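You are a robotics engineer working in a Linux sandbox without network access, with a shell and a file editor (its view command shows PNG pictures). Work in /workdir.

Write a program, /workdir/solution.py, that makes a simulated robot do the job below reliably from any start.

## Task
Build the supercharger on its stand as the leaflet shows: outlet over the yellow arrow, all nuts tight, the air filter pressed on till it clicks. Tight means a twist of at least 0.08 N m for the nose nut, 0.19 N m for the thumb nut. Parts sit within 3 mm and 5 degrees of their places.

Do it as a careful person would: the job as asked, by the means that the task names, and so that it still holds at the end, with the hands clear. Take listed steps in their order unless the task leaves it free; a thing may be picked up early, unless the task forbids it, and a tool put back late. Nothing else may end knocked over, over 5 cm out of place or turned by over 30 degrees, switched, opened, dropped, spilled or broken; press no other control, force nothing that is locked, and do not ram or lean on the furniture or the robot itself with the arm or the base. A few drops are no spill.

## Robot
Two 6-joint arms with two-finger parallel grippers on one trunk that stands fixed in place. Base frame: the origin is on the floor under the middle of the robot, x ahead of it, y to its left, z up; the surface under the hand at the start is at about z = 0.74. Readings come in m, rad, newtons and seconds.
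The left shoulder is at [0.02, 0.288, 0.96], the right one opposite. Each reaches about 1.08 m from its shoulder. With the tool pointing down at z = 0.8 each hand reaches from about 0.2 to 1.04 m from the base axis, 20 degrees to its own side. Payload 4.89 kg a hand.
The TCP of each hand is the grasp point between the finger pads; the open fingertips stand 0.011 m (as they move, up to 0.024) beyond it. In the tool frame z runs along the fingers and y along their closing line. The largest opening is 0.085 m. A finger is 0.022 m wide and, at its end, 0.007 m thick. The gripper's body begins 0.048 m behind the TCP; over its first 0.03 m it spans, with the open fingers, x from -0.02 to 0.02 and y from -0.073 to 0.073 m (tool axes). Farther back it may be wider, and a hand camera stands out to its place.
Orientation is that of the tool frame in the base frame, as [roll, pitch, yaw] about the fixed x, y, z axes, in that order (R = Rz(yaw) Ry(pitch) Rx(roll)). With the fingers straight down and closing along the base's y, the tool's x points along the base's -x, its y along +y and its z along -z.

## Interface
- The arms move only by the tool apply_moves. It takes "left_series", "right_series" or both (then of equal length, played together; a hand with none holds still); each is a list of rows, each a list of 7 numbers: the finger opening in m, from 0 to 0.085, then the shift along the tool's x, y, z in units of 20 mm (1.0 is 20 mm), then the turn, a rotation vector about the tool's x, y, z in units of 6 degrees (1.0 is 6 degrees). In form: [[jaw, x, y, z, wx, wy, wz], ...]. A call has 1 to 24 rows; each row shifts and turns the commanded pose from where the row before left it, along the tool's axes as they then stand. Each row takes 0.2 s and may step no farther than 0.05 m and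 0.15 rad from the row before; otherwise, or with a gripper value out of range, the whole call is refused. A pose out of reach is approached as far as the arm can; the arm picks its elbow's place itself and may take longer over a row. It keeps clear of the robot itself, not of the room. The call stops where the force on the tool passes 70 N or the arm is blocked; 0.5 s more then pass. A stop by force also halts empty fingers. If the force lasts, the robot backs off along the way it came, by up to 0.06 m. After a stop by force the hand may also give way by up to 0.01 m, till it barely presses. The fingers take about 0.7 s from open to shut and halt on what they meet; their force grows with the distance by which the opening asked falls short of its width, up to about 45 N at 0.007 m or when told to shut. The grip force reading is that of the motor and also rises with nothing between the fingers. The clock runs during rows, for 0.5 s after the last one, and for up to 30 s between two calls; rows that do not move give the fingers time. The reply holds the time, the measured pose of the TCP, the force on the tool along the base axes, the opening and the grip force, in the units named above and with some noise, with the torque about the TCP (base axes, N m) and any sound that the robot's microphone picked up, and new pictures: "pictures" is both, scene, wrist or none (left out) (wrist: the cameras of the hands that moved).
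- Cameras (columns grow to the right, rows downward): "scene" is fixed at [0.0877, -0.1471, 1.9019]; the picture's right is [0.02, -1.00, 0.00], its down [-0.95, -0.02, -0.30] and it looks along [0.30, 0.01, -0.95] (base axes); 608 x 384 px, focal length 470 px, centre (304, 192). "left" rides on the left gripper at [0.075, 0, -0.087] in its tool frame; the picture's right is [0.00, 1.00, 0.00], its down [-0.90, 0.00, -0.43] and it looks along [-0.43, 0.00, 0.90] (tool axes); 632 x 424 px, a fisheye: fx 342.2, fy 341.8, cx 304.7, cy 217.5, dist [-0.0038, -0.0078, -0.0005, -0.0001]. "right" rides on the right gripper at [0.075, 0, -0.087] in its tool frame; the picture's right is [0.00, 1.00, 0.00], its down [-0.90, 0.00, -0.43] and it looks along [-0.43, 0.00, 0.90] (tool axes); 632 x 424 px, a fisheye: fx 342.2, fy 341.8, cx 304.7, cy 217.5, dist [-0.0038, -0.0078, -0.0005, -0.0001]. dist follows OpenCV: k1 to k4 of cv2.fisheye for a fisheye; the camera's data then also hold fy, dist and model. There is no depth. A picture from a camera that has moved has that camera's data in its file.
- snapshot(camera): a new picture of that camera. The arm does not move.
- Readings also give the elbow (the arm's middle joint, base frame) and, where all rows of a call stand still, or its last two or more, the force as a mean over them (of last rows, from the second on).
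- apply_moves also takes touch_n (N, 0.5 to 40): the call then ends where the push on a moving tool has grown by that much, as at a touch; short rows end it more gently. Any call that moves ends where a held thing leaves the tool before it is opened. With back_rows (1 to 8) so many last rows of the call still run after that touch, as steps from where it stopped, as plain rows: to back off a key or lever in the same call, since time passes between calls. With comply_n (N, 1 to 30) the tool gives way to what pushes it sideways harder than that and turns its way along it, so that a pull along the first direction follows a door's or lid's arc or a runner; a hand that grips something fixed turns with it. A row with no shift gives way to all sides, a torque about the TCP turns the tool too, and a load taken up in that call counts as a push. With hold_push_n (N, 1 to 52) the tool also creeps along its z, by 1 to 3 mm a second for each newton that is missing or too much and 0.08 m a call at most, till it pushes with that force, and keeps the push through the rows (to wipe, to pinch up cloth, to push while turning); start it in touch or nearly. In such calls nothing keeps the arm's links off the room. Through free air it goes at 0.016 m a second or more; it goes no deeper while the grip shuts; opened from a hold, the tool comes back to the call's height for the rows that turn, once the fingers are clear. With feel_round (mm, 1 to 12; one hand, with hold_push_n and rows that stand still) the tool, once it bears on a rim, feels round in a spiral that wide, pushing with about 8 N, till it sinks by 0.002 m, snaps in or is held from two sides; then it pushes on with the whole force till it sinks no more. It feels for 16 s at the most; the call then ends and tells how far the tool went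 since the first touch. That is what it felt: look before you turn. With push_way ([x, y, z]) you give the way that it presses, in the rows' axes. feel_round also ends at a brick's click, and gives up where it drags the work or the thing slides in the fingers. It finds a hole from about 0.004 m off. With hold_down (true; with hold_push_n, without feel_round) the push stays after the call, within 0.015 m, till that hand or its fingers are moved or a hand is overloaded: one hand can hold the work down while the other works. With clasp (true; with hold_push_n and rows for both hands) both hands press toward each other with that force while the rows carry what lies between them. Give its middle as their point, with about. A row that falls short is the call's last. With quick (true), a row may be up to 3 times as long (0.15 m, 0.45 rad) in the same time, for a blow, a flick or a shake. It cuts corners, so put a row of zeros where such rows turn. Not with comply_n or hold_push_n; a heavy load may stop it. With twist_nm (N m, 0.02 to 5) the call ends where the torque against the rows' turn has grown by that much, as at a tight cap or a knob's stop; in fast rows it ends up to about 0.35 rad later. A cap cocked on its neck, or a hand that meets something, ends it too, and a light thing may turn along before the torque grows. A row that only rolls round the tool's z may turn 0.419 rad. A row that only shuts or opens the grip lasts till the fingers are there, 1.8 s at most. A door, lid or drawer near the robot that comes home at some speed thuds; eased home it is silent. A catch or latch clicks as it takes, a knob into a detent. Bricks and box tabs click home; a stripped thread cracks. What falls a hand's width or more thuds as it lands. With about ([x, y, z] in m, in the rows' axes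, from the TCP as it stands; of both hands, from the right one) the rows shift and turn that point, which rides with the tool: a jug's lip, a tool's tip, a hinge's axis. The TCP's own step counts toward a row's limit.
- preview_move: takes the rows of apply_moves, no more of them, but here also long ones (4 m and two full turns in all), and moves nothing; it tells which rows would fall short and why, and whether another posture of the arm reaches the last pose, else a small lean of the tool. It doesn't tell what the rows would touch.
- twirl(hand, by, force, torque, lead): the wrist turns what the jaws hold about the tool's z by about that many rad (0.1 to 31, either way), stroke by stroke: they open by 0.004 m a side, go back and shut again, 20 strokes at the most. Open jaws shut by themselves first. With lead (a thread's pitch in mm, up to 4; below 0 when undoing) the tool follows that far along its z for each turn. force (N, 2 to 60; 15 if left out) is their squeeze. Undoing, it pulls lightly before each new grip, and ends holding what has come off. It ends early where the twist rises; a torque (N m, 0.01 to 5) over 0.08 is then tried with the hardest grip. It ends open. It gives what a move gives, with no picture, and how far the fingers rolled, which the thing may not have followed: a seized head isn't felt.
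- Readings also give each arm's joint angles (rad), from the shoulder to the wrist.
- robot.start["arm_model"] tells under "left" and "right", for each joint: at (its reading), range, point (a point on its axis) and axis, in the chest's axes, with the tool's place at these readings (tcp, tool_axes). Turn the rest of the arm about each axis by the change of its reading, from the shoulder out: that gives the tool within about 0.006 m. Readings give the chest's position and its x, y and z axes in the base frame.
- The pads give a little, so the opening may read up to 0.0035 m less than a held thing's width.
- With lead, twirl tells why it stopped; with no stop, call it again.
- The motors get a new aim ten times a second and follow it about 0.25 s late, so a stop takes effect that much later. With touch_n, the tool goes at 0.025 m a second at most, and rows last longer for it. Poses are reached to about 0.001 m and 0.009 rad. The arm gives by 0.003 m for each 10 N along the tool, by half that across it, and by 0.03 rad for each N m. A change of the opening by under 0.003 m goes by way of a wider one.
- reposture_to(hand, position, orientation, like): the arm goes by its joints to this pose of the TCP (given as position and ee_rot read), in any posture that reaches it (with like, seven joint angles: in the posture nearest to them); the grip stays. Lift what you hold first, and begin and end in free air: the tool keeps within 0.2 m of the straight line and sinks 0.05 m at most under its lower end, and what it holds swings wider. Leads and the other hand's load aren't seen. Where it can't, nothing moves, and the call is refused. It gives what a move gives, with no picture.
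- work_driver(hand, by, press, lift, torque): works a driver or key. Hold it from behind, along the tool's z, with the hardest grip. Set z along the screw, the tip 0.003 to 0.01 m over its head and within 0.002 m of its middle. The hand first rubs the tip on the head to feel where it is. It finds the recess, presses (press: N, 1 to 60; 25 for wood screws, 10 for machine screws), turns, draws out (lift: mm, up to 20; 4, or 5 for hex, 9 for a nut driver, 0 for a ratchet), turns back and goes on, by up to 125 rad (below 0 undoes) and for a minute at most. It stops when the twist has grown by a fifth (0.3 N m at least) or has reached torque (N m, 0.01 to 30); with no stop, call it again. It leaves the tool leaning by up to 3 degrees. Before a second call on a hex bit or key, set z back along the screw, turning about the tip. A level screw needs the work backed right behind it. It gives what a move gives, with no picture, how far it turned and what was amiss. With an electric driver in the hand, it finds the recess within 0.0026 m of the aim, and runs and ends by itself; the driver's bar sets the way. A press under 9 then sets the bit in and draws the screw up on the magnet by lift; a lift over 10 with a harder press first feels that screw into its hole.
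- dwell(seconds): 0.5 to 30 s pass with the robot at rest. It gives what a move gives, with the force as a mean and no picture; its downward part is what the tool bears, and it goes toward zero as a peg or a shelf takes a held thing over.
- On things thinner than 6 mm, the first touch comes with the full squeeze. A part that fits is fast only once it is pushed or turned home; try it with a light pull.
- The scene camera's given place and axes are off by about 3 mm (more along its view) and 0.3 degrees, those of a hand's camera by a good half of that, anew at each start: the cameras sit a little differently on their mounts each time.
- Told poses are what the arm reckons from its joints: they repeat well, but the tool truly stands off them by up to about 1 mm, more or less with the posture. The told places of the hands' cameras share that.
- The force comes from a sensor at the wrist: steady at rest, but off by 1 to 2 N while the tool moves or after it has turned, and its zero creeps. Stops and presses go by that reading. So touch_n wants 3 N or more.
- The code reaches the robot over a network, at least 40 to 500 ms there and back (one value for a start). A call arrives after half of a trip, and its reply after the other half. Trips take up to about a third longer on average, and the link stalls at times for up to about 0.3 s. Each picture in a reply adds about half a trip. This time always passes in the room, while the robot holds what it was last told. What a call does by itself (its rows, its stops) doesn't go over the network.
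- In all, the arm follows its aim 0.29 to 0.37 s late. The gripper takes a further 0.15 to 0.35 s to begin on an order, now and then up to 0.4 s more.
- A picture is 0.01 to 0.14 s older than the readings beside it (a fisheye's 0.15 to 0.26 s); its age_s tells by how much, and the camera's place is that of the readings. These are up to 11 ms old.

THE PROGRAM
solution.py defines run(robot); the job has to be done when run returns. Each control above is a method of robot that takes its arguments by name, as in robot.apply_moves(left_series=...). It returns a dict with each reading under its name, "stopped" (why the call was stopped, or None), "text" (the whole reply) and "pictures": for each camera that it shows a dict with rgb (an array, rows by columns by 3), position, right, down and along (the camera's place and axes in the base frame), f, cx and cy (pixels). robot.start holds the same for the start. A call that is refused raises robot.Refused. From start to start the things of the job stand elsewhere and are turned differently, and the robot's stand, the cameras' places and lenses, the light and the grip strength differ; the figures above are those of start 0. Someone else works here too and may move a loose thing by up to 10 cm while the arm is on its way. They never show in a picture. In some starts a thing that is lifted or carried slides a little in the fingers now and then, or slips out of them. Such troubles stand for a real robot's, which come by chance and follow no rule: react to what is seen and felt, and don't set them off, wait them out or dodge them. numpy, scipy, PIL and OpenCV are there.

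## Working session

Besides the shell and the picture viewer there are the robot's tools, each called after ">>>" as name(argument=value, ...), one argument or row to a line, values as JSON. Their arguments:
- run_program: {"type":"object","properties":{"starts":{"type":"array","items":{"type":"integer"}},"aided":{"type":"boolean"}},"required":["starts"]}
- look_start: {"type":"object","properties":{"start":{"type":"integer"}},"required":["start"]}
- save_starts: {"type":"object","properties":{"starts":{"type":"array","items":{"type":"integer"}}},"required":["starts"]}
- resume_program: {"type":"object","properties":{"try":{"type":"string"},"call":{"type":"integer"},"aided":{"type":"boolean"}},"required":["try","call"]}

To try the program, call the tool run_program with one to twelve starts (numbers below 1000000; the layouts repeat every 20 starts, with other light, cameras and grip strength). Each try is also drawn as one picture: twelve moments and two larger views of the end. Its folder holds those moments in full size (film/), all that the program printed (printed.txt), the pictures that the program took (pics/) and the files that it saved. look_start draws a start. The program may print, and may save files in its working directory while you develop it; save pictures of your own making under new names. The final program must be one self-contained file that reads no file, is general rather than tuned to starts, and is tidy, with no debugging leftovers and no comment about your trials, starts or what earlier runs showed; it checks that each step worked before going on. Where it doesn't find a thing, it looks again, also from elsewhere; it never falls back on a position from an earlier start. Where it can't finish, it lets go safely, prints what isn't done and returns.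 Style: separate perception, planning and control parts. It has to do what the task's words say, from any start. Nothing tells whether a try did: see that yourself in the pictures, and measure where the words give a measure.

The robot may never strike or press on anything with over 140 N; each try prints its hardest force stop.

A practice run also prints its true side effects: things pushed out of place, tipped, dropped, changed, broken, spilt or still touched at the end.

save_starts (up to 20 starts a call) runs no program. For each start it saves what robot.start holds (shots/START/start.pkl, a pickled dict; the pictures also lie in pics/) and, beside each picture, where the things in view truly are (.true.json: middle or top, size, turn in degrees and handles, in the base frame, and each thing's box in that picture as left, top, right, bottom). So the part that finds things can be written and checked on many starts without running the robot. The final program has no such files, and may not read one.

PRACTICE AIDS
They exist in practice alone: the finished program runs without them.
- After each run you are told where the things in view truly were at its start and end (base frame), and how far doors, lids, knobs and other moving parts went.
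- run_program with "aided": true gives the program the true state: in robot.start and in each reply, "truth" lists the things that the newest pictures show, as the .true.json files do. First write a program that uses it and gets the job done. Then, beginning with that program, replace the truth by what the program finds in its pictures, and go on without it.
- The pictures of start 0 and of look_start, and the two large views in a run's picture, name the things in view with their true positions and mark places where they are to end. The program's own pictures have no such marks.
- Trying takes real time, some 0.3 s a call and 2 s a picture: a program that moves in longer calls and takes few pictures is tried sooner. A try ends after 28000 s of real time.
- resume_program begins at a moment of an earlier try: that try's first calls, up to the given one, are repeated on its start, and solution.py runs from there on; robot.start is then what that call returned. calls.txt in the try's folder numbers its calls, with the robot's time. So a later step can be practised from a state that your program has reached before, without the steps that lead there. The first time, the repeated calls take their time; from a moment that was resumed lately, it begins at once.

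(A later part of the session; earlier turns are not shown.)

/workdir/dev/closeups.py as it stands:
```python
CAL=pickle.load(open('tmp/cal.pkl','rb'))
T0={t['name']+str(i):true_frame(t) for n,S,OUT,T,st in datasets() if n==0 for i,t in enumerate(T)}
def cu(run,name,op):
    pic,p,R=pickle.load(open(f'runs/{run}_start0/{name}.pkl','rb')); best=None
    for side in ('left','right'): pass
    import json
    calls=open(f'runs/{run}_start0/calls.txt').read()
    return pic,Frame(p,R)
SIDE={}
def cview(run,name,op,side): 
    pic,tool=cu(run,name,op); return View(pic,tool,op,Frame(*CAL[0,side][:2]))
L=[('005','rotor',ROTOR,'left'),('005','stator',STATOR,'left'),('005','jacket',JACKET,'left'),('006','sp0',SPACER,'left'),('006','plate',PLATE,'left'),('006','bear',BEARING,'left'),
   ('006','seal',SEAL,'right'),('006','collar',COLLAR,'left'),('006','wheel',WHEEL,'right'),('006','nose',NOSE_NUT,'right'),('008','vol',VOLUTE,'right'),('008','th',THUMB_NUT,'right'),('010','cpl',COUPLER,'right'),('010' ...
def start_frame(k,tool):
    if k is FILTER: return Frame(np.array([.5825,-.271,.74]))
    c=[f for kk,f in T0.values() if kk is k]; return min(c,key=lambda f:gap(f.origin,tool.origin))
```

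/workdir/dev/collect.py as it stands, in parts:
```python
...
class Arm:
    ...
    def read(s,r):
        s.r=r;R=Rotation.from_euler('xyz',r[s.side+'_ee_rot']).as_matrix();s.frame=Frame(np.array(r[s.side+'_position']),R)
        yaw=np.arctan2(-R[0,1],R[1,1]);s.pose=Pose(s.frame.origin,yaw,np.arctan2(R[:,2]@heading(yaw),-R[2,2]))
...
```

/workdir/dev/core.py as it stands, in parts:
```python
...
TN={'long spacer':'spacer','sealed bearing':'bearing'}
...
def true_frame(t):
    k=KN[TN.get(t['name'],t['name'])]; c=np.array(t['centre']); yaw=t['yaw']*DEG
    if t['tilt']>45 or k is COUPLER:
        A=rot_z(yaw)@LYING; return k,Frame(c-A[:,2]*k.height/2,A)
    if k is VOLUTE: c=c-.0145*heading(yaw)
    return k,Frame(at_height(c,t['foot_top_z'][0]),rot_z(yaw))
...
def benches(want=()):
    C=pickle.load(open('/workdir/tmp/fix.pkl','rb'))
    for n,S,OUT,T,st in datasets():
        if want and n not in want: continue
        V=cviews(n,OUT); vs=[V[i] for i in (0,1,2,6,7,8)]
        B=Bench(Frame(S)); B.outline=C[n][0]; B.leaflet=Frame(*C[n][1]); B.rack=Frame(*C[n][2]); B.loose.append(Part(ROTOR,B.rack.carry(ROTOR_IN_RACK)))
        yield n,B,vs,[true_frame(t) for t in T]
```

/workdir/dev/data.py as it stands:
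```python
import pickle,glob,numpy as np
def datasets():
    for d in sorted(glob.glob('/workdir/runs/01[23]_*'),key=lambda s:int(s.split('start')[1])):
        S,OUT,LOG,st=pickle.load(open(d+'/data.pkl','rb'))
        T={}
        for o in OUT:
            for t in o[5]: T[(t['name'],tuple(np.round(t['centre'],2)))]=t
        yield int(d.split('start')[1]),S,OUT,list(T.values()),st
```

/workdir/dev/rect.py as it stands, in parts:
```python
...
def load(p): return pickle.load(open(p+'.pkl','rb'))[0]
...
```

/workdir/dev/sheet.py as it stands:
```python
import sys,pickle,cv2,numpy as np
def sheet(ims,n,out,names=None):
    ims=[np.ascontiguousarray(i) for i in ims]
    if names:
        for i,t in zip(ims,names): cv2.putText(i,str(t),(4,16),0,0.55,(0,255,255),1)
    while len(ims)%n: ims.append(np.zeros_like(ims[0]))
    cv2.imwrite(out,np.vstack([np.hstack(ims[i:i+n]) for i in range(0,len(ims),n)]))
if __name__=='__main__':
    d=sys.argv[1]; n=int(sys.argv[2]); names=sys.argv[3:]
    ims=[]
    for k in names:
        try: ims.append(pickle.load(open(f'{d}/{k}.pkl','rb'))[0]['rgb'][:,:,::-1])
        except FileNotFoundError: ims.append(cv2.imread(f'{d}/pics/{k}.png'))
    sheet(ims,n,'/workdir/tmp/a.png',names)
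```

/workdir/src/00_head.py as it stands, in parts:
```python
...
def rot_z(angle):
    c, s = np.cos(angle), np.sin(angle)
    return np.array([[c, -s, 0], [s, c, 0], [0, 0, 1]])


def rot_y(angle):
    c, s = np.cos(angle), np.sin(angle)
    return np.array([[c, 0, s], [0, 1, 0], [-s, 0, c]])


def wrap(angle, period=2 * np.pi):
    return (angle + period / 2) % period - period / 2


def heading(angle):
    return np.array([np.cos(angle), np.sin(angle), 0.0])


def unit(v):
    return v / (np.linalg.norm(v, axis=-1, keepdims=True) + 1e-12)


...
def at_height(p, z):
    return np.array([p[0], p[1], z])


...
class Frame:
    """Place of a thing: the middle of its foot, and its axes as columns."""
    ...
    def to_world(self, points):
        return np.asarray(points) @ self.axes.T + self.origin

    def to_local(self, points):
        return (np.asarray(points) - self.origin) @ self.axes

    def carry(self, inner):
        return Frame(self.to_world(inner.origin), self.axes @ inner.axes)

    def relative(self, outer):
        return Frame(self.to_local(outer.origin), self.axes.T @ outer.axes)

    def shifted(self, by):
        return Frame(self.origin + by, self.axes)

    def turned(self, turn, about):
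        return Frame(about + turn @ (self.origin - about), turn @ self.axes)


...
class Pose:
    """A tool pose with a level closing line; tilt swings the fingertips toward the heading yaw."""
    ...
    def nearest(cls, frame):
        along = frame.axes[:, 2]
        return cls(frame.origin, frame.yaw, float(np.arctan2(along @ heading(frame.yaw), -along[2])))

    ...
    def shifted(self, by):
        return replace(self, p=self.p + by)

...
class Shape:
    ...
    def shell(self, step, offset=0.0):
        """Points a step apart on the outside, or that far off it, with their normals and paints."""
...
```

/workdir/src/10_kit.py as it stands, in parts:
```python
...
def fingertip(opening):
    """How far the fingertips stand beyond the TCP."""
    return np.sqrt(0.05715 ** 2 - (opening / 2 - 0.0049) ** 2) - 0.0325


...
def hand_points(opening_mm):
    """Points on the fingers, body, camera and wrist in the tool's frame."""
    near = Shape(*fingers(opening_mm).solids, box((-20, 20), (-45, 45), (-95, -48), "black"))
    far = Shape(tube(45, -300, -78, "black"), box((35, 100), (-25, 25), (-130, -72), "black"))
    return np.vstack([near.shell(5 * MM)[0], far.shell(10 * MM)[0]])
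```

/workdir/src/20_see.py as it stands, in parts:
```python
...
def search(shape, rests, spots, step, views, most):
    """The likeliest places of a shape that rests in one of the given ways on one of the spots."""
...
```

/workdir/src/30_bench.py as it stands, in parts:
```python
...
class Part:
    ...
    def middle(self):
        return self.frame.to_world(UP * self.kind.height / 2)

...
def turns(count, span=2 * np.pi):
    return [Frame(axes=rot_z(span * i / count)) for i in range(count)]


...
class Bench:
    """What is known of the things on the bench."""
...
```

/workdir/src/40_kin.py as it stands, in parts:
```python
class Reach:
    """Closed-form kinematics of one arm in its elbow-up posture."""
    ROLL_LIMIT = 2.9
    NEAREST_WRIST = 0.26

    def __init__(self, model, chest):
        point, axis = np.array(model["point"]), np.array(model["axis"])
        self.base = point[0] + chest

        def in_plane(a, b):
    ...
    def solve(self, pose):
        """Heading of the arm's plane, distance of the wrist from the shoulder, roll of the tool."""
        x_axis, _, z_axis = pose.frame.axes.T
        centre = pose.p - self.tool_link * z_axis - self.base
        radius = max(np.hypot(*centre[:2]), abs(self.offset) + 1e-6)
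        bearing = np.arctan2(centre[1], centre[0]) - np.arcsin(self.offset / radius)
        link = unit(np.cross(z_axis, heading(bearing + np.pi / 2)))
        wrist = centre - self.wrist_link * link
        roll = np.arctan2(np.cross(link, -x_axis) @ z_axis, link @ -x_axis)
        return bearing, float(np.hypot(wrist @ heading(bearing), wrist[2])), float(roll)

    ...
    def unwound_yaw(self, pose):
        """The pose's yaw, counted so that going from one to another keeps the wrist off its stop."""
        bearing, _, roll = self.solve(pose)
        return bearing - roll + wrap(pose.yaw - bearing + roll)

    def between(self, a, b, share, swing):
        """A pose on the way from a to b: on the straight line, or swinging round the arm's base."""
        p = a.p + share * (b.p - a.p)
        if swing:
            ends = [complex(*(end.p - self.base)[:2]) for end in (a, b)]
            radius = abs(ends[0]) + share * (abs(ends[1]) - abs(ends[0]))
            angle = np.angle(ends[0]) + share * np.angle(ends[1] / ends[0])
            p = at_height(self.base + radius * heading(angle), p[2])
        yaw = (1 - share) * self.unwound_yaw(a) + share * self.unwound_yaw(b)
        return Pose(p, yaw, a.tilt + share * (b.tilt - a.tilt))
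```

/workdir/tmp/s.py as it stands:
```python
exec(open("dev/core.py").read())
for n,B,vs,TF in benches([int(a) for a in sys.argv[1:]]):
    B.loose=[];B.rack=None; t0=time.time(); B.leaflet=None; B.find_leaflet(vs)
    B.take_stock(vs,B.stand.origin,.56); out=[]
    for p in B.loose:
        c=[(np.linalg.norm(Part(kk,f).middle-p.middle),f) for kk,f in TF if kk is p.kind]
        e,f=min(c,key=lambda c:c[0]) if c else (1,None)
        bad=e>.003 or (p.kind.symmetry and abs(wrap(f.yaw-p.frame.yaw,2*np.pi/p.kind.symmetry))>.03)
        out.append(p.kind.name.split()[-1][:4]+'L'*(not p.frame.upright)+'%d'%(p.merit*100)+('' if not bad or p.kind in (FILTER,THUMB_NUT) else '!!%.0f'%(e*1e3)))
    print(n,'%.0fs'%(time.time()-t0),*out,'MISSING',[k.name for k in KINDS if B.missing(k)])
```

```bash
cd /workdir
cat > src/40_plan.py <<'EOF'


# ======================================================================
# Planning
# ======================================================================

class Reach:
    """Closed-form kinematics of one arm in its elbow-up posture."""
    ROLL_LIMIT = 2.85
    NEAREST_WRIST = 0.26

    def __init__(self, model, chest):
        point, axis = np.array(model["point"]), np.array(model["axis"])
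        self.base = point[0] + chest

        def in_plane(a, b):
            return float(np.linalg.norm(np.cross(point[a] - point[b], axis[1])))

        self.farthest_wrist = in_plane(3, 1) + in_plane(4, 3) - 0.008
        self.offset = float((point[5] - point[0]) @ axis[1])
        self.wrist_link = abs(float((point[6] - point[5]) @ axis[5]))
        self.tool_link = abs(float((np.array(model["tcp"]) - point[5]) @ axis[6]))

    def solve(self, pose):
        """Heading of the arm's plane, distance of the wrist from the shoulder, roll of the tool."""
        x_axis, _, z_axis = pose.frame.axes.T
        centre = pose.p - self.tool_link * z_axis - self.base
        radius = max(np.hypot(*centre[:2]), abs(self.offset) + 1e-6)
        bearing = np.arctan2(centre[1], centre[0]) - np.arcsin(self.offset / radius)
        link = unit(np.cross(z_axis, heading(bearing + np.pi / 2)))
        wrist = centre - self.wrist_link * link
        roll = np.arctan2(np.cross(link, -x_axis) @ z_axis, link @ -x_axis)
        return bearing, float(np.hypot(wrist @ heading(bearing), wrist[2])), float(roll)

    def allows(self, *poses):
        for pose in poses:
            _, stretch, roll = self.solve(pose)
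            if not self.NEAREST_WRIST < stretch < self.farthest_wrist or abs(roll) > self.ROLL_LIMIT:
                return False
        return True

    def bearing(self, point):
        return self.solve(Pose(point, 0.0))[0]

    def unwound_yaw(self, pose):
        """The pose's yaw, counted so that going from one to another keeps the wrist off its stop."""
        bearing, _, roll = self.solve(pose)
        return bearing - roll + wrap(pose.yaw - bearing + roll)

    def between(self, a, b, share, swing):
        """A pose on the way from a to b: on the straight line, or swinging round the arm's base."""
        p = a.p + share * (b.p - a.p)
        if swing:
            ends = [complex(*(end.p - self.base)[:2]) for end in (a, b)]
            radius = abs(ends[0]) + share * (abs(ends[1]) - abs(ends[0]))
            angle = np.angle(ends[0]) + share * np.angle(ends[1] / ends[0])
            p = at_height(self.base + radius * heading(angle), p[2])
        yaw = (1 - share) * self.unwound_yaw(a) + share * self.unwound_yaw(b)
        return Pose(p, yaw, a.tilt + share * (b.tilt - a.tilt))

    def vantage(self, target, z, yaw=None):
        """A pose at that height from which the hand's camera has the target in plain view, or None."""
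        for yaw in ([] if yaw is None else [yaw]) + [self.bearing(target)]:
            for tilt in sorted(np.arange(-25, 56, 5) * DEG, key=abs):
                camera = Pose(np.zeros(3), yaw, tilt).frame.to_world(CAMERA)
                ahead = (z + camera[2] - target[2]) * np.tan(tilt + 13 * DEG)
                pose = Pose(at_height(target - camera - ahead * heading(yaw), z), yaw, tilt)
                if self.allows(pose):
                    return pose
        return None


class Room:
    """How much room there is round the things on the bench."""
    AMPLE = 20 * MM

    def __init__(self, bench, but=None, keep=lambda points: slice(None)):
        things = [(STAND, bench.stand), (RACK, bench.rack), (LEAFLET, bench.leaflet)]
        things += [(part.kind.shape, part.frame) for part in bench.loose + bench.seated if part is not but]
        points = np.vstack([frame.to_world(shape.shell(8 * MM if shape is LEAFLET else 3 * MM)[0])
                            for shape, frame in things if frame])
        self.tree, self.floor = cKDTree(points[keep(points)]), bench.top

    def around(self, points):
        return min(self.AMPLE, self.tree.query(points, distance_upper_bound=self.AMPLE)[0].min())

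    def for_hand(self, pose, opening):
        points = pose.frame.to_world(hand_points(round(opening / MM)))
        body = points[np.linalg.norm(points - pose.p, axis=1) > 0.08]
        return min(self.around(points), body[:, 2].min() - self.floor)

    def height_across(self, reach, a, b, body):
        """The lowest height at which the points of hand and load swing from a to b well clear of everything."""
        shares = np.linspace(0, 1, 3 + int(gap(a.p, b.p) / 0.025 + abs(reach.unwound_yaw(a) - reach.unwound_yaw(b)) / 0.25))
        z = max(a.p[2], b.p[2])
        swept = [reach.between(a.at(z), b.at(z), share, True).frame.to_world(body) for share in shares]
        rise = max(0.0, self.floor + 0.085 - min(points[:, 2].min() for points in swept))
        while rise < 0.3 and any(self.around(points + rise * UP) < 0.012 for points in swept):
            rise += 0.01
        return z + rise


@dataclass(frozen=True, eq=False)
class Seat:
    """Where a part belongs. It comes in against the z axis of the frame."""
    kind: Kind
    frame: Frame
    stroke: float          # how far from home it first meets what it goes on or into
    sill: float = 0.0      # the fingertips must stay so far over its foot
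    lead: float = 0.0      # for a nut: how far from home its thread may take

    @property
    def way_out(self):
        return self.frame.axes[:, 2]

    def on(self, stand):
        return replace(self, frame=stand.carry(self.frame))

    def choices(self):
        """All ways of sitting there that are equally good."""
        flipped = Frame(UP * self.kind.height, rot_y(np.pi))
        return [self.frame.carry(turn).carry(flip) for turn in turns(self.kind.symmetry or 24)
                for flip in [Frame()] + [flipped] * self.kind.reversible]


def seat(kind, height, meets, at=(0, 0, 0), yaw=0.0, sill=0, lead=0):
    """An upright Seat, from heights over the bench in millimetres."""
    return Seat(kind, Frame(mm(*at) + mm(0, 0, height), rot_z(yaw)), *mm(meets - height, sill, lead))


LEAFLET_STEPS = [
    seat(ROTOR, 2, 26), seat(STATOR, 20, 146), seat(JACKET, 23, 146),
    *[seat(SPACER, 26, 144, stud) for stud in STUDS],
    seat(PLATE, 81, 146), seat(BEARING, 87, 146, sill=13.5), seat(SEAL, 89, 146), seat(COLLAR, 99, 146, sill=7.5),
    seat(WHEEL, 109, 146), seat(NOSE_NUT, 135, 146, lead=7), seat(VOLUTE, 89, 155, yaw=-90 * DEG),
    *[seat(THUMB_NUT, 126, 144, stud, lead=5) for stud in STUDS],
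    Seat(COUPLER, Frame(mm(-46.5, -74, 109), rot_z(-90 * DEG) @ LYING), 36 * MM),
    seat(FILTER, 146, 159)]

SPARE = 12 * MM         # the jaws open so much wider than a part
STEEPEST = 52 * DEG


def pinch(point, yaw, tilt, width):
    """The pose in which pads that are shut to a width have their lowest corner level with a point between them."""
    inset = PAD_HALF_WIDTH * (1 - 0.8 * min(abs(tilt) / (45 * DEG), 1))
    tips = (point + np.sign(tilt) * (PAD_HALF_WIDTH * np.cos(tilt) - inset) * heading(yaw)
            + PAD_HALF_WIDTH * abs(np.sin(tilt)) * UP)
    pose = Pose(tips, yaw, tilt)
    return pose.shifted(-fingertip(width) * pose.frame.axes[:, 2])


def lowest_tip(pose, width):
    return pose.p[2] - fingertip(width) * np.cos(pose.tilt) - PAD_HALF_WIDTH * abs(np.sin(pose.tilt))


def grasps(part):
    """Poses in which the fingers can shut on a part, each with the width between them."""
    kind = part.kind
    if part.frame.upright:
        point = part.frame.origin + kind.hold * UP
        return [(pinch(point, part.frame.yaw + yaw * DEG, tilt * DEG, kind.width), kind.width)
                for tilt in (0, 8, -8, 16, -16, 24, -24, 34, -34, 45, -45) for yaw in range(0, 360, 15)]
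    axis = part.frame.axes[:, 2]
    along = np.arctan2(axis[1], axis[0])
    depth = min(kind.radius - 1.5 * MM, 10 * MM)
    offsets = [0.0] if kind is COUPLER else [side * max(kind.height / 2 - 11 * MM, 0) for side in (-1, 1)]
    return [(pinch(part.middle + offset * axis - depth * UP, along + turn, tilt * DEG, kind.width), kind.width)
            for tilt in (0, 15, -15, 30, -30, 39, -39, 45, -45, 51, -51) for turn in (0, np.pi) for offset in offsets]


def hover(part, pick, width):
    """The pose just short of the part from which the fingers go straight in."""
    top = part.middle[2] + (part.kind.height / 2 if part.frame.upright else part.kind.radius)
    return pick.shifted(-pick.frame.axes[:, 2] * (top + 0.015 - lowest_tip(pick, width)) / np.cos(pick.tilt))


def tool_pose(place, grip):
    """The pose of the tool that brings a part held with that grip to a place."""
    pose = Pose.nearest(place.carry(grip.inverse))
    return pose.shifted(place.origin - pose.frame.to_world(grip.origin))


def shortfall(seat, home, width):
    """How far short of home the hand must let go, to keep its tips over the sill and its palm off the post."""
    if not seat.frame.upright:
        return 0.0
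    foot = seat.frame.origin[2]
    return max(0.0, foot + seat.sill - lowest_tip(home, width), foot + seat.stroke + 3 * MM - PALM - home.p[2])


@dataclass(frozen=True)
class Plan:
    cost: float
    side: str
    part: Part
    pick: Pose
    width: float
    place: Frame       # which of the seat's choices the part takes


def squeeze_cost(room):
    return np.inf if room < 2.5 * MM else 4 * (1 - room / Room.AMPLE) ** 3


def plan_move(bench, reaches, part, seat, side_in_use):
    """The best way for either arm to take a part to its seat, or None."""
    options = grasps(part)
    lowest = lowest_tip(*options[0]) - MM
    at_pick = Room(bench, part, lambda points: points[:, 2] > lowest)
    sill = seat.frame.origin[2] + max(seat.sill, part.kind.hold) - MM if seat.frame.upright else 0
    at_seat = Room(bench, part, lambda points: (points[:, 2] > sill) & (
        np.hypot(*seat.frame.to_local(points)[:, :2].T) > part.kind.width / 2))
    seat_costs = {}

    def seat_cost(side, home, width):
        key = (side, *np.round([*home.p * 500, np.cos(home.yaw) * 20, np.sin(home.yaw) * 20, home.tilt * 20]))
        if key not in seat_costs:
            ends = [home.shifted(seat.way_out * way) for way in (shortfall(seat, home, width), seat.stroke + 0.02)]
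            swings = [ends[0].swung(angle, seat.frame.origin) for angle in (-0.8, 0.8) if seat.lead]
            seat_costs[key] = np.inf if not reaches[side].allows(*ends, *swings) else (
                squeeze_cost(min(at_seat.for_hand(pose, width + SPARE) for pose in ends))
                + 0.15 * abs(reaches[side].solve(home)[2]) + 0.01 * shortfall(seat, home, width) / MM)
        return seat_costs[key]

    def posture_cost(side, pick):
        return (3 * abs(pick.tilt) + 0.15 * abs(reaches[side].solve(pick)[2]) + 0.4 * (side != side_in_use)
                + 4 * abs(part.middle[1] - reaches[side].base[1]))

    best = Plan(np.inf, None, part, None, None, None)
    ranked = sorted(((posture_cost(side, pick), side, pick, width) for side in reaches for pick, width in options),
                    key=lambda option: option[0])
    for cost, side, pick, width in ranked:
        before = hover(part, pick, width)
        if cost >= best.cost or not reaches[side].allows(pick, before, pick.shifted(0.1 * UP)):
            continue
        cost += squeeze_cost(min(at_pick.for_hand(pose, width + SPARE) for pose in (pick, before)))
        grip = pick.frame.relative(part.frame)
        for place in seat.choices() if cost < best.cost else []:
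            tool = place.carry(grip.inverse)
            high_hold = not seat.frame.upright or lowest_tip(Pose.nearest(tool), width) > sill - seat.sill - 12 * MM
            if abs(tool.axes[2, 1]) < 0.03 and -tool.axes[2, 2] > np.cos(STEEPEST) and high_hold:
                total = cost + seat_cost(side, Pose.nearest(tool), width)
                if total < best.cost:
                    best = Plan(total, side, part, pick, width, place)
    return best if best.side else None


def turning_arc(reach, room, pose, axis, opening):
    """How far a hand on a nut can swing back, and on, about the nut's axis."""
    def farthest(step):
        angle = 0.0
        while abs(angle) < 2 * np.pi:
            swung = pose.swung(angle + step, axis)
            if not reach.allows(swung) or room.for_hand(swung, opening) < 4 * MM:
                break
            angle += step
        return angle

    return farthest(0.1), farthest(-0.1)
EOF
rm src/40_kin.py; cp /dev/null /dev/null
cat > tmp/p.py <<'EOF'
exec(open("dev/core.py").read())
import json
for n in ([int(a) for a in sys.argv[1:]] or range(20)):
    st=pickle.load(open(f'shots/{n}/start.pkl','rb')); T=json.load(open(glob.glob(f'shots/{n}/pics/*scene*.true.json')[0]))['things']
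    RE={s:Reach(st['arm_model'][s],np.array(st['chest position'])) for s in ('left','right')}
    parts=[]
    for t in T:
        if TN.get(t['name'],t['name']) not in KN: continue
        k,f=true_frame(t)
        if k is SPACER and not f.upright: m=Part(k,f).middle; f=f.turned(rot_z(np.pi/2),m)
        parts.append(Part(k,f))
    ro=[p for p in parts if p.kind is ROTOR]
    if not ro: print(n,'no rotor');continue
    B=Bench(Frame(at_height(ro[0].frame.origin+[-.085,-.165,0],.74))); B.loose=parts; B.rack=Frame(at_height(ro[0].frame.origin,.74))
    out=[];side='right';t0=time.time()
    for s in LEAFLET_STEPS:
        s=s.on(B.stand); c=[p for p in B.loose if p.kind is s.kind]
        if not c: c=[Part(s.kind,Frame(B.stand.origin+[-.1,-.5,0]))]; B.loose+=c
        pl=[x for x in (plan_move(B,RE,p,s,side) for p in c) if x]
        if not pl: out.append(s.kind.name[-6:]+':NONE'); B.loose.remove(c[0]); B.seated.append(Part(s.kind,s.frame)); continue
        pl=min(pl,key=lambda x:x.cost); side=pl.side; home=tool_pose(pl.place,pl.pick.frame.relative(pl.part.frame))
        r1=Room(B,pl.part,lambda P:P[:,2]>lowest_tip(pl.pick,pl.width)-MM).for_hand(pl.pick,pl.width+SPARE)
        if abs(pl.pick.tilt)>.01 or r1<.008 or len(sys.argv)>1: out.append('%s:%s t%.0f r%.0f'%(s.kind.name[-6:],side[0],pl.pick.tilt/DEG,r1*1e3)+(' y%.0f>%.0f d%.0f c%.1f'%(wrap(pl.pick.yaw)/DEG,home.yaw/DEG,shortfall(s,home,pl.width)*1e3,pl.cost) if len(sys.argv)>1 else ''))
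        B.loose.remove(pl.part); B.seated.append(Part(s.kind,s.frame))
    print(n,'%.0fs'%(time.time()-t0),' | '.join(out))
EOF
python3 tmp/p.py 0 19
```

```text
0 5s rotor:l t0 r20 y-15>-30 d0 c1.9 | stator:l t0 r20 y-53>-45 d22 c1.8 | jacket:l t0 r20 y-38>-45 d11 c1.7 | spacer:l t0 r20 y-13>-30 d7 c1.0 | spacer:l t0 r20 y-24>-30 d7 c1.3 | spacer:r t0 r16 y58>30 d7 c1.6 | spacer:r t8 r16 y-98>15 d6 c2.3 |  plate:l t0 r20 y5>-45 d0 c1.3 | earing:l t-8 r20 y-15>-45 d7 c1.5 | l ring:r t0 r20 y5>45 d0 c1.1 | collar:r t0 r19 y13>15 d4 c1.6 |  wheel:r t-8 r20 y-29>45 d0 c1.5 | se nut:r t-16 r20 y-16>15 d0 c1.1 | volute:r t0 r20 y-49>135 d0 c0.6 | mb nut:r t-8 r20 y-8>15 d0 c0.7 | mb nut:r t0 r20 y-45>75 d0 c0.8 | mb nut:r t0 r20 y-45>15 d0 c0.7 | mb nut:r t0 r20 y-45>75 d0 c0.9 | oupler:r t-15 r20 y90>-90 d0 c2.8 | filter:r t0 r20 y-45>15 d0 c0.7
19 10s rotor:l t8 r20 y-15>-15 d0 c1.9 | stator:l t8 r20 y-7>-45 d20 c1.6 | jacket:l t8 r20 y-9>-45 d9 c1.5 | spacer:l t24 r20 y-9>-75 d5 c2.3 | spacer:l t0 r12 y-14>-30 d7 c1.6 | spacer:l t45 r20 y7>-15 d7 c3.0 | spacer:r t45 r5 y21>15 d7 c5.9 |  plate:l t0 r20 y38>-45 d0 c0.8 | earing:l t0 r20 y-8>-30 d7 c0.7 | l ring:l t0 r20 y-18>-45 d0 c1.4 | collar:l t0 r12 y-102>-15 d4 c1.7 |  wheel:l t0 r20 y-27>-30 d0 c1.8 | se nut:r t0 r20 y-7>15 d0 c0.8 | volute:r t-8 r20 y-50>135 d0 c1.1 | mb nut:r t24 r20 y14>15 d0 c2.6 | mb nut:r t8 r20 y-15>30 d0 c1.8 | mb nut:r t0 r20 y-15>15 d0 c0.3 | mb nut:r t0 r20 y-15>75 d0 c0.5 | oupler:r t15 r20 y90>90 d0 c3.1 | filter:r t8 r20 y-15>15 d0 c0.8cp: '/dev/null' and '/dev/null' are the same file
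```

```bash
cd /workdir && cat > tmp/p2.py <<'EOF'
exec(open("dev/core.py").read())
st=pickle.load(open(f'shots/0/start.pkl','rb'))
RE={s:Reach(st['arm_model'][s],np.array(st['chest position'])) for s in ('left','right')}
print(vars(RE['left']))
for s,p in (('left',(.318,.185,.767)),('left',(.345,.116,.805)),('right',(.351,-.184,.761)),('right',(.362,-.349,.767)),('right',(.39,-.26,.775)),('left',(.188,.068,.8))):
    print(s,p,RE[s].solve(Pose(np.array(p),0))[1])
import json
lo=[]
for n in range(20):
    T=json.load(open(glob.glob(f'shots/{n}/pics/*scene*.true.json')[0]))['things']
    for t in T:
        p=at_height(t['centre'],.765); lo.append((round(RE['left' if p[1]>0 else 'right'].solve(Pose(p,0))[1],3),n,t['name'],t['centre'][:2]))
for l in sorted(lo)[:8]: print(l)
EOF
python3 tmp/p2.py; python3 tmp/p.py 2>&1 | head -0; grep -i -m3 "itself\|self" runs/00[4-9]*/printed.txt | cut -c1-400 | head -4
```

```text
{'base': array([0.06, 0.42, 0.96]), 'farthest_wrist': 0.8090003505159622, 'offset': -0.13399526, 'wrist_link': 0.10003742, 'tool_link': 0.242044}
left (0.318, 0.185, 0.767) 0.2274944423747362
left (0.345, 0.116, 0.805) 0.30708097884043006
right (0.351, -0.184, 0.761) 0.2535945379897139
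right (0.362, -0.349, 0.767) 0.18636197993387527
right (0.39, -0.26, 0.775) 0.24804279133879809
left (0.188, 0.068, 0.8) 0.26279196163597934
(0.114, 16, 'thumb nut', [0.299, -0.369])
(0.147, 13, 'shaft collar', [0.318, 0.328])
(0.158, 8, 'long spacer', [0.336, 0.353])
(0.168, 9, 'thumb nut', [0.322, -0.288])
(0.175, 2, 'sealed bearing', [0.335, 0.299])
(0.176, 3, 'shaft collar', [0.327, 0.281])
(0.18, 6, 'back plate', [0.365, 0.41])
(0.183, 11, 'nose nut', [0.253, -0.181])
```

```bash
cd /workdir && cat > solution.py <<'EOF'
import glob
for _f in ('00_head','10_kit','20_see','30_bench','40_plan'): exec(open(f'/workdir/src/{_f}.py').read())
import pickle
def run(robot):
    st=robot.start; side='right'; R=Reach(st['arm_model'][side],np.array(st['chest position']))
    cur=Frame(np.array(st[side+'_position']),Rotation.from_euler('xyz',st[side+'_ee_rot']).as_matrix()); OUT=[]
    for ang in (0.5,1.0):
      for z in (.765,.85,.95):
        for yaw,tilt in ((0,0),(1.57,0),(2.7,0),(-1.57,0),(0,-15),(0,-45),(0,15),(0,45),(1.57,45),(-1.57,45),(1.57,-45),(-1.57,-45)):
            r0=.46+.2*max(np.sin(tilt*DEG),0)*(yaw==0)
            ps=[Pose(at_height(R.base+r*heading(ang),z),ang-.2+yaw,tilt*DEG) for r in np.linspace(r0+.08,r0-.26,22)]
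            fs=[cur,Pose(at_height(ps[0].p,1.0),ps[0].yaw/2,0).frame]+[p.frame for p in ps]
            rows=[np.r_[.04,q.origin/.02,Rotation.from_matrix(q.axes).as_rotvec()/(6*DEG)].tolist() for q in (f.relative(g) for f,g in zip(fs,fs[1:]))]
            try: r=robot.preview_move(right_series=rows)['text']
            except robot.Refused as e: r='REFUSED '+str(e)
            OUT.append((ang,z,yaw,tilt,[R.solve(p) for p in ps],r))
    pickle.dump(OUT,open('pv.pkl','wb')); print(OUT[0][-1]); print(OUT[7][-1]); print(st['arm_model'][side]['range'])
EOF
```

```text
(no output)
```

>>> run_program(
  starts=[0],
)

```text
start 0: the program ran to its end; ended at 19 s after 72 calls; force stops 0; side effects: none; picture: runs/014_start0/film.png
truly, at the start (base frame, m): rotor middle [0.625, 0.065, 0.822], turned -90.0 degrees; stator middle [0.559, 0.045, 0.765], turned -83.0 degrees; cooling jacket middle [0.378, 0.038, 0.769], turned -128.0 degrees; long spacer middle [0.345, 0.116, 0.767], turned -9.0 degrees; long spacer middle [0.644, -0.063, 0.767], turned 67.0 degrees; long spacer middle [0.713, 0.185, 0.767], turned 77.0 degrees; long spacer middle [0.652, -0.169, 0.767], turned -32.0 degrees; back plate middle [0.506, 0.22, 0.749], turned -40.0 degrees; sealed bearing middle [0.318, 0.185, 0.746], turned -165.0 degrees; seal ring middle [0.477, -0.266, 0.748], turned 110.0 degrees; shaft collar middle [0.407, -0.04, 0.745], turned 133.0 degrees; compressor wheel middle [0.351, -0.184, 0.753], turned 76.0 degrees; volute middle [0.617, -0.467, 0.775], turned 86.0 degrees; outlet coupler middle [0.39, -0.26, 0.763], turned 90.0 degrees; nose nut middle [0.362, -0.349, 0.75], turned 134.0 degrees; thumb nut middle [0.421, -0.346, 0.748], turned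 -38.0 degrees
truly, at the end (base frame, m): rotor middle [0.625, 0.065, 0.822], turned -90.0 degrees; stator middle [0.559, 0.045, 0.765], turned -83.0 degrees; cooling jacket middle [0.378, 0.038, 0.769], turned -128.0 degrees; long spacer middle [0.345, 0.116, 0.767], turned -9.0 degrees; long spacer middle [0.644, -0.063, 0.767], turned 67.0 degrees; long spacer middle [0.713, 0.185, 0.767], turned 77.0 degrees; long spacer middle [0.652, -0.169, 0.767], turned -32.0 degrees; back plate middle [0.506, 0.22, 0.749], turned -40.0 degrees; sealed bearing middle [0.318, 0.185, 0.746], turned -165.0 degrees; seal ring middle [0.477, -0.266, 0.748], turned 110.0 degrees; shaft collar middle [0.407, -0.04, 0.745], turned 133.0 degrees; compressor wheel middle [0.351, -0.184, 0.753], turned 76.0 degrees; volute middle [0.617, -0.467, 0.775], turned 86.0 degrees; outlet coupler middle [0.39, -0.26, 0.763], turned 90.0 degrees; nose nut middle [0.362, -0.349, 0.75], turned 134.0 degrees; thumb nut middle [0.421, -0.346, 0.748], turned -38.0 degrees
right hand would fall short: row 19, 20, 21, 22, 23 (row 19: the arm would meet the robot's body; short by 0.01 m and 0.0 rad; another posture of the arm reaches the last pose)
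right hand would fall short: row 18, 19, 20, 21, 22, 23 (row 18: the arm would meet the robot's body; short by 0.011 m and 0.0 rad; no clear posture reaches the last pose from here; it does with the tool turned by [-0.07, 0.244, 0.0] rad about the base axes)
[[-2.96706, 2.96706], [-1.65806, 1.95477], [0.0, 0.0], [0.03491, 2.86234], [-1.15192, 4.76475], [-2.96706, 2.96706], [-3.05433, 3.05433]]
```

```bash
cd /workdir && python3 - <<'EOF'
import pickle,re
O=pickle.load(open('runs/014_start0/pv.pkl','rb')); tab={}
for ang,z,yaw,tilt,sol,t in O:
    m=re.search(r'short: row ([\d, ]+) \(row \d+: ([^;]*)',t)
    if not m: s='ok<%.2f'%min(x[1] for x in sol)
    else:
        rows=[int(x) for x in m.group(1).split(',')]; i=rows[0]-2
        s='%.3f%s'%(sol[max(i-1,0)][1],m.group(2).split()[-1][0])+('*' if i<=0 else '')
    tab.setdefault((yaw,tilt),[]).append(s)
for k,v in tab.items(): print(k,*v)
print(set(re.findall(r'row \d+: ([^;]*)',' '.join(o[-1] for o in O))))
EOF
```

```text
(0, 0) 0.154b 0.160b ok<0.24 0.189b 0.160b ok<0.24
(1.57, 0) 0.154b 0.160b ok<0.24 0.172b 0.160b ok<0.24
(2.7, 0) 0.154b 0.171s 0.257s 0.154b 0.171s 0.257s
(-1.57, 0) 0.154b 0.160b ok<0.24 0.172b 0.160b ok<0.24
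(0, -15) 0.159b ok<0.20 ok<0.28 0.228b ok<0.20 ok<0.28
(0, -45) ok<0.28 ok<0.30 ok<0.36 0.361b ok<0.30 ok<0.36
(0, 15) 0.158b 0.156b ok<0.20 0.158b 0.156b ok<0.20
(0, 45) 0.191b 0.148b 0.158b 0.437a* 0.426a* 0.436a*
(1.57, 45) 0.152b 0.194b 0.283b 0.190b 0.194b 0.283b
(-1.57, 45) 0.175b ok<0.18 ok<0.25 0.359b ok<0.18 ok<0.25
(1.57, -45) 0.175b ok<0.18 ok<0.25 0.312b ok<0.18 ok<0.25
(-1.57, -45) 0.153b 0.194b 0.283b 0.191b 0.194b 0.283b
{"the arm would meet the robot's body", 'joint 6 at its end (1 is at the shoulder)', 'the arm would meet the other arm'}
```

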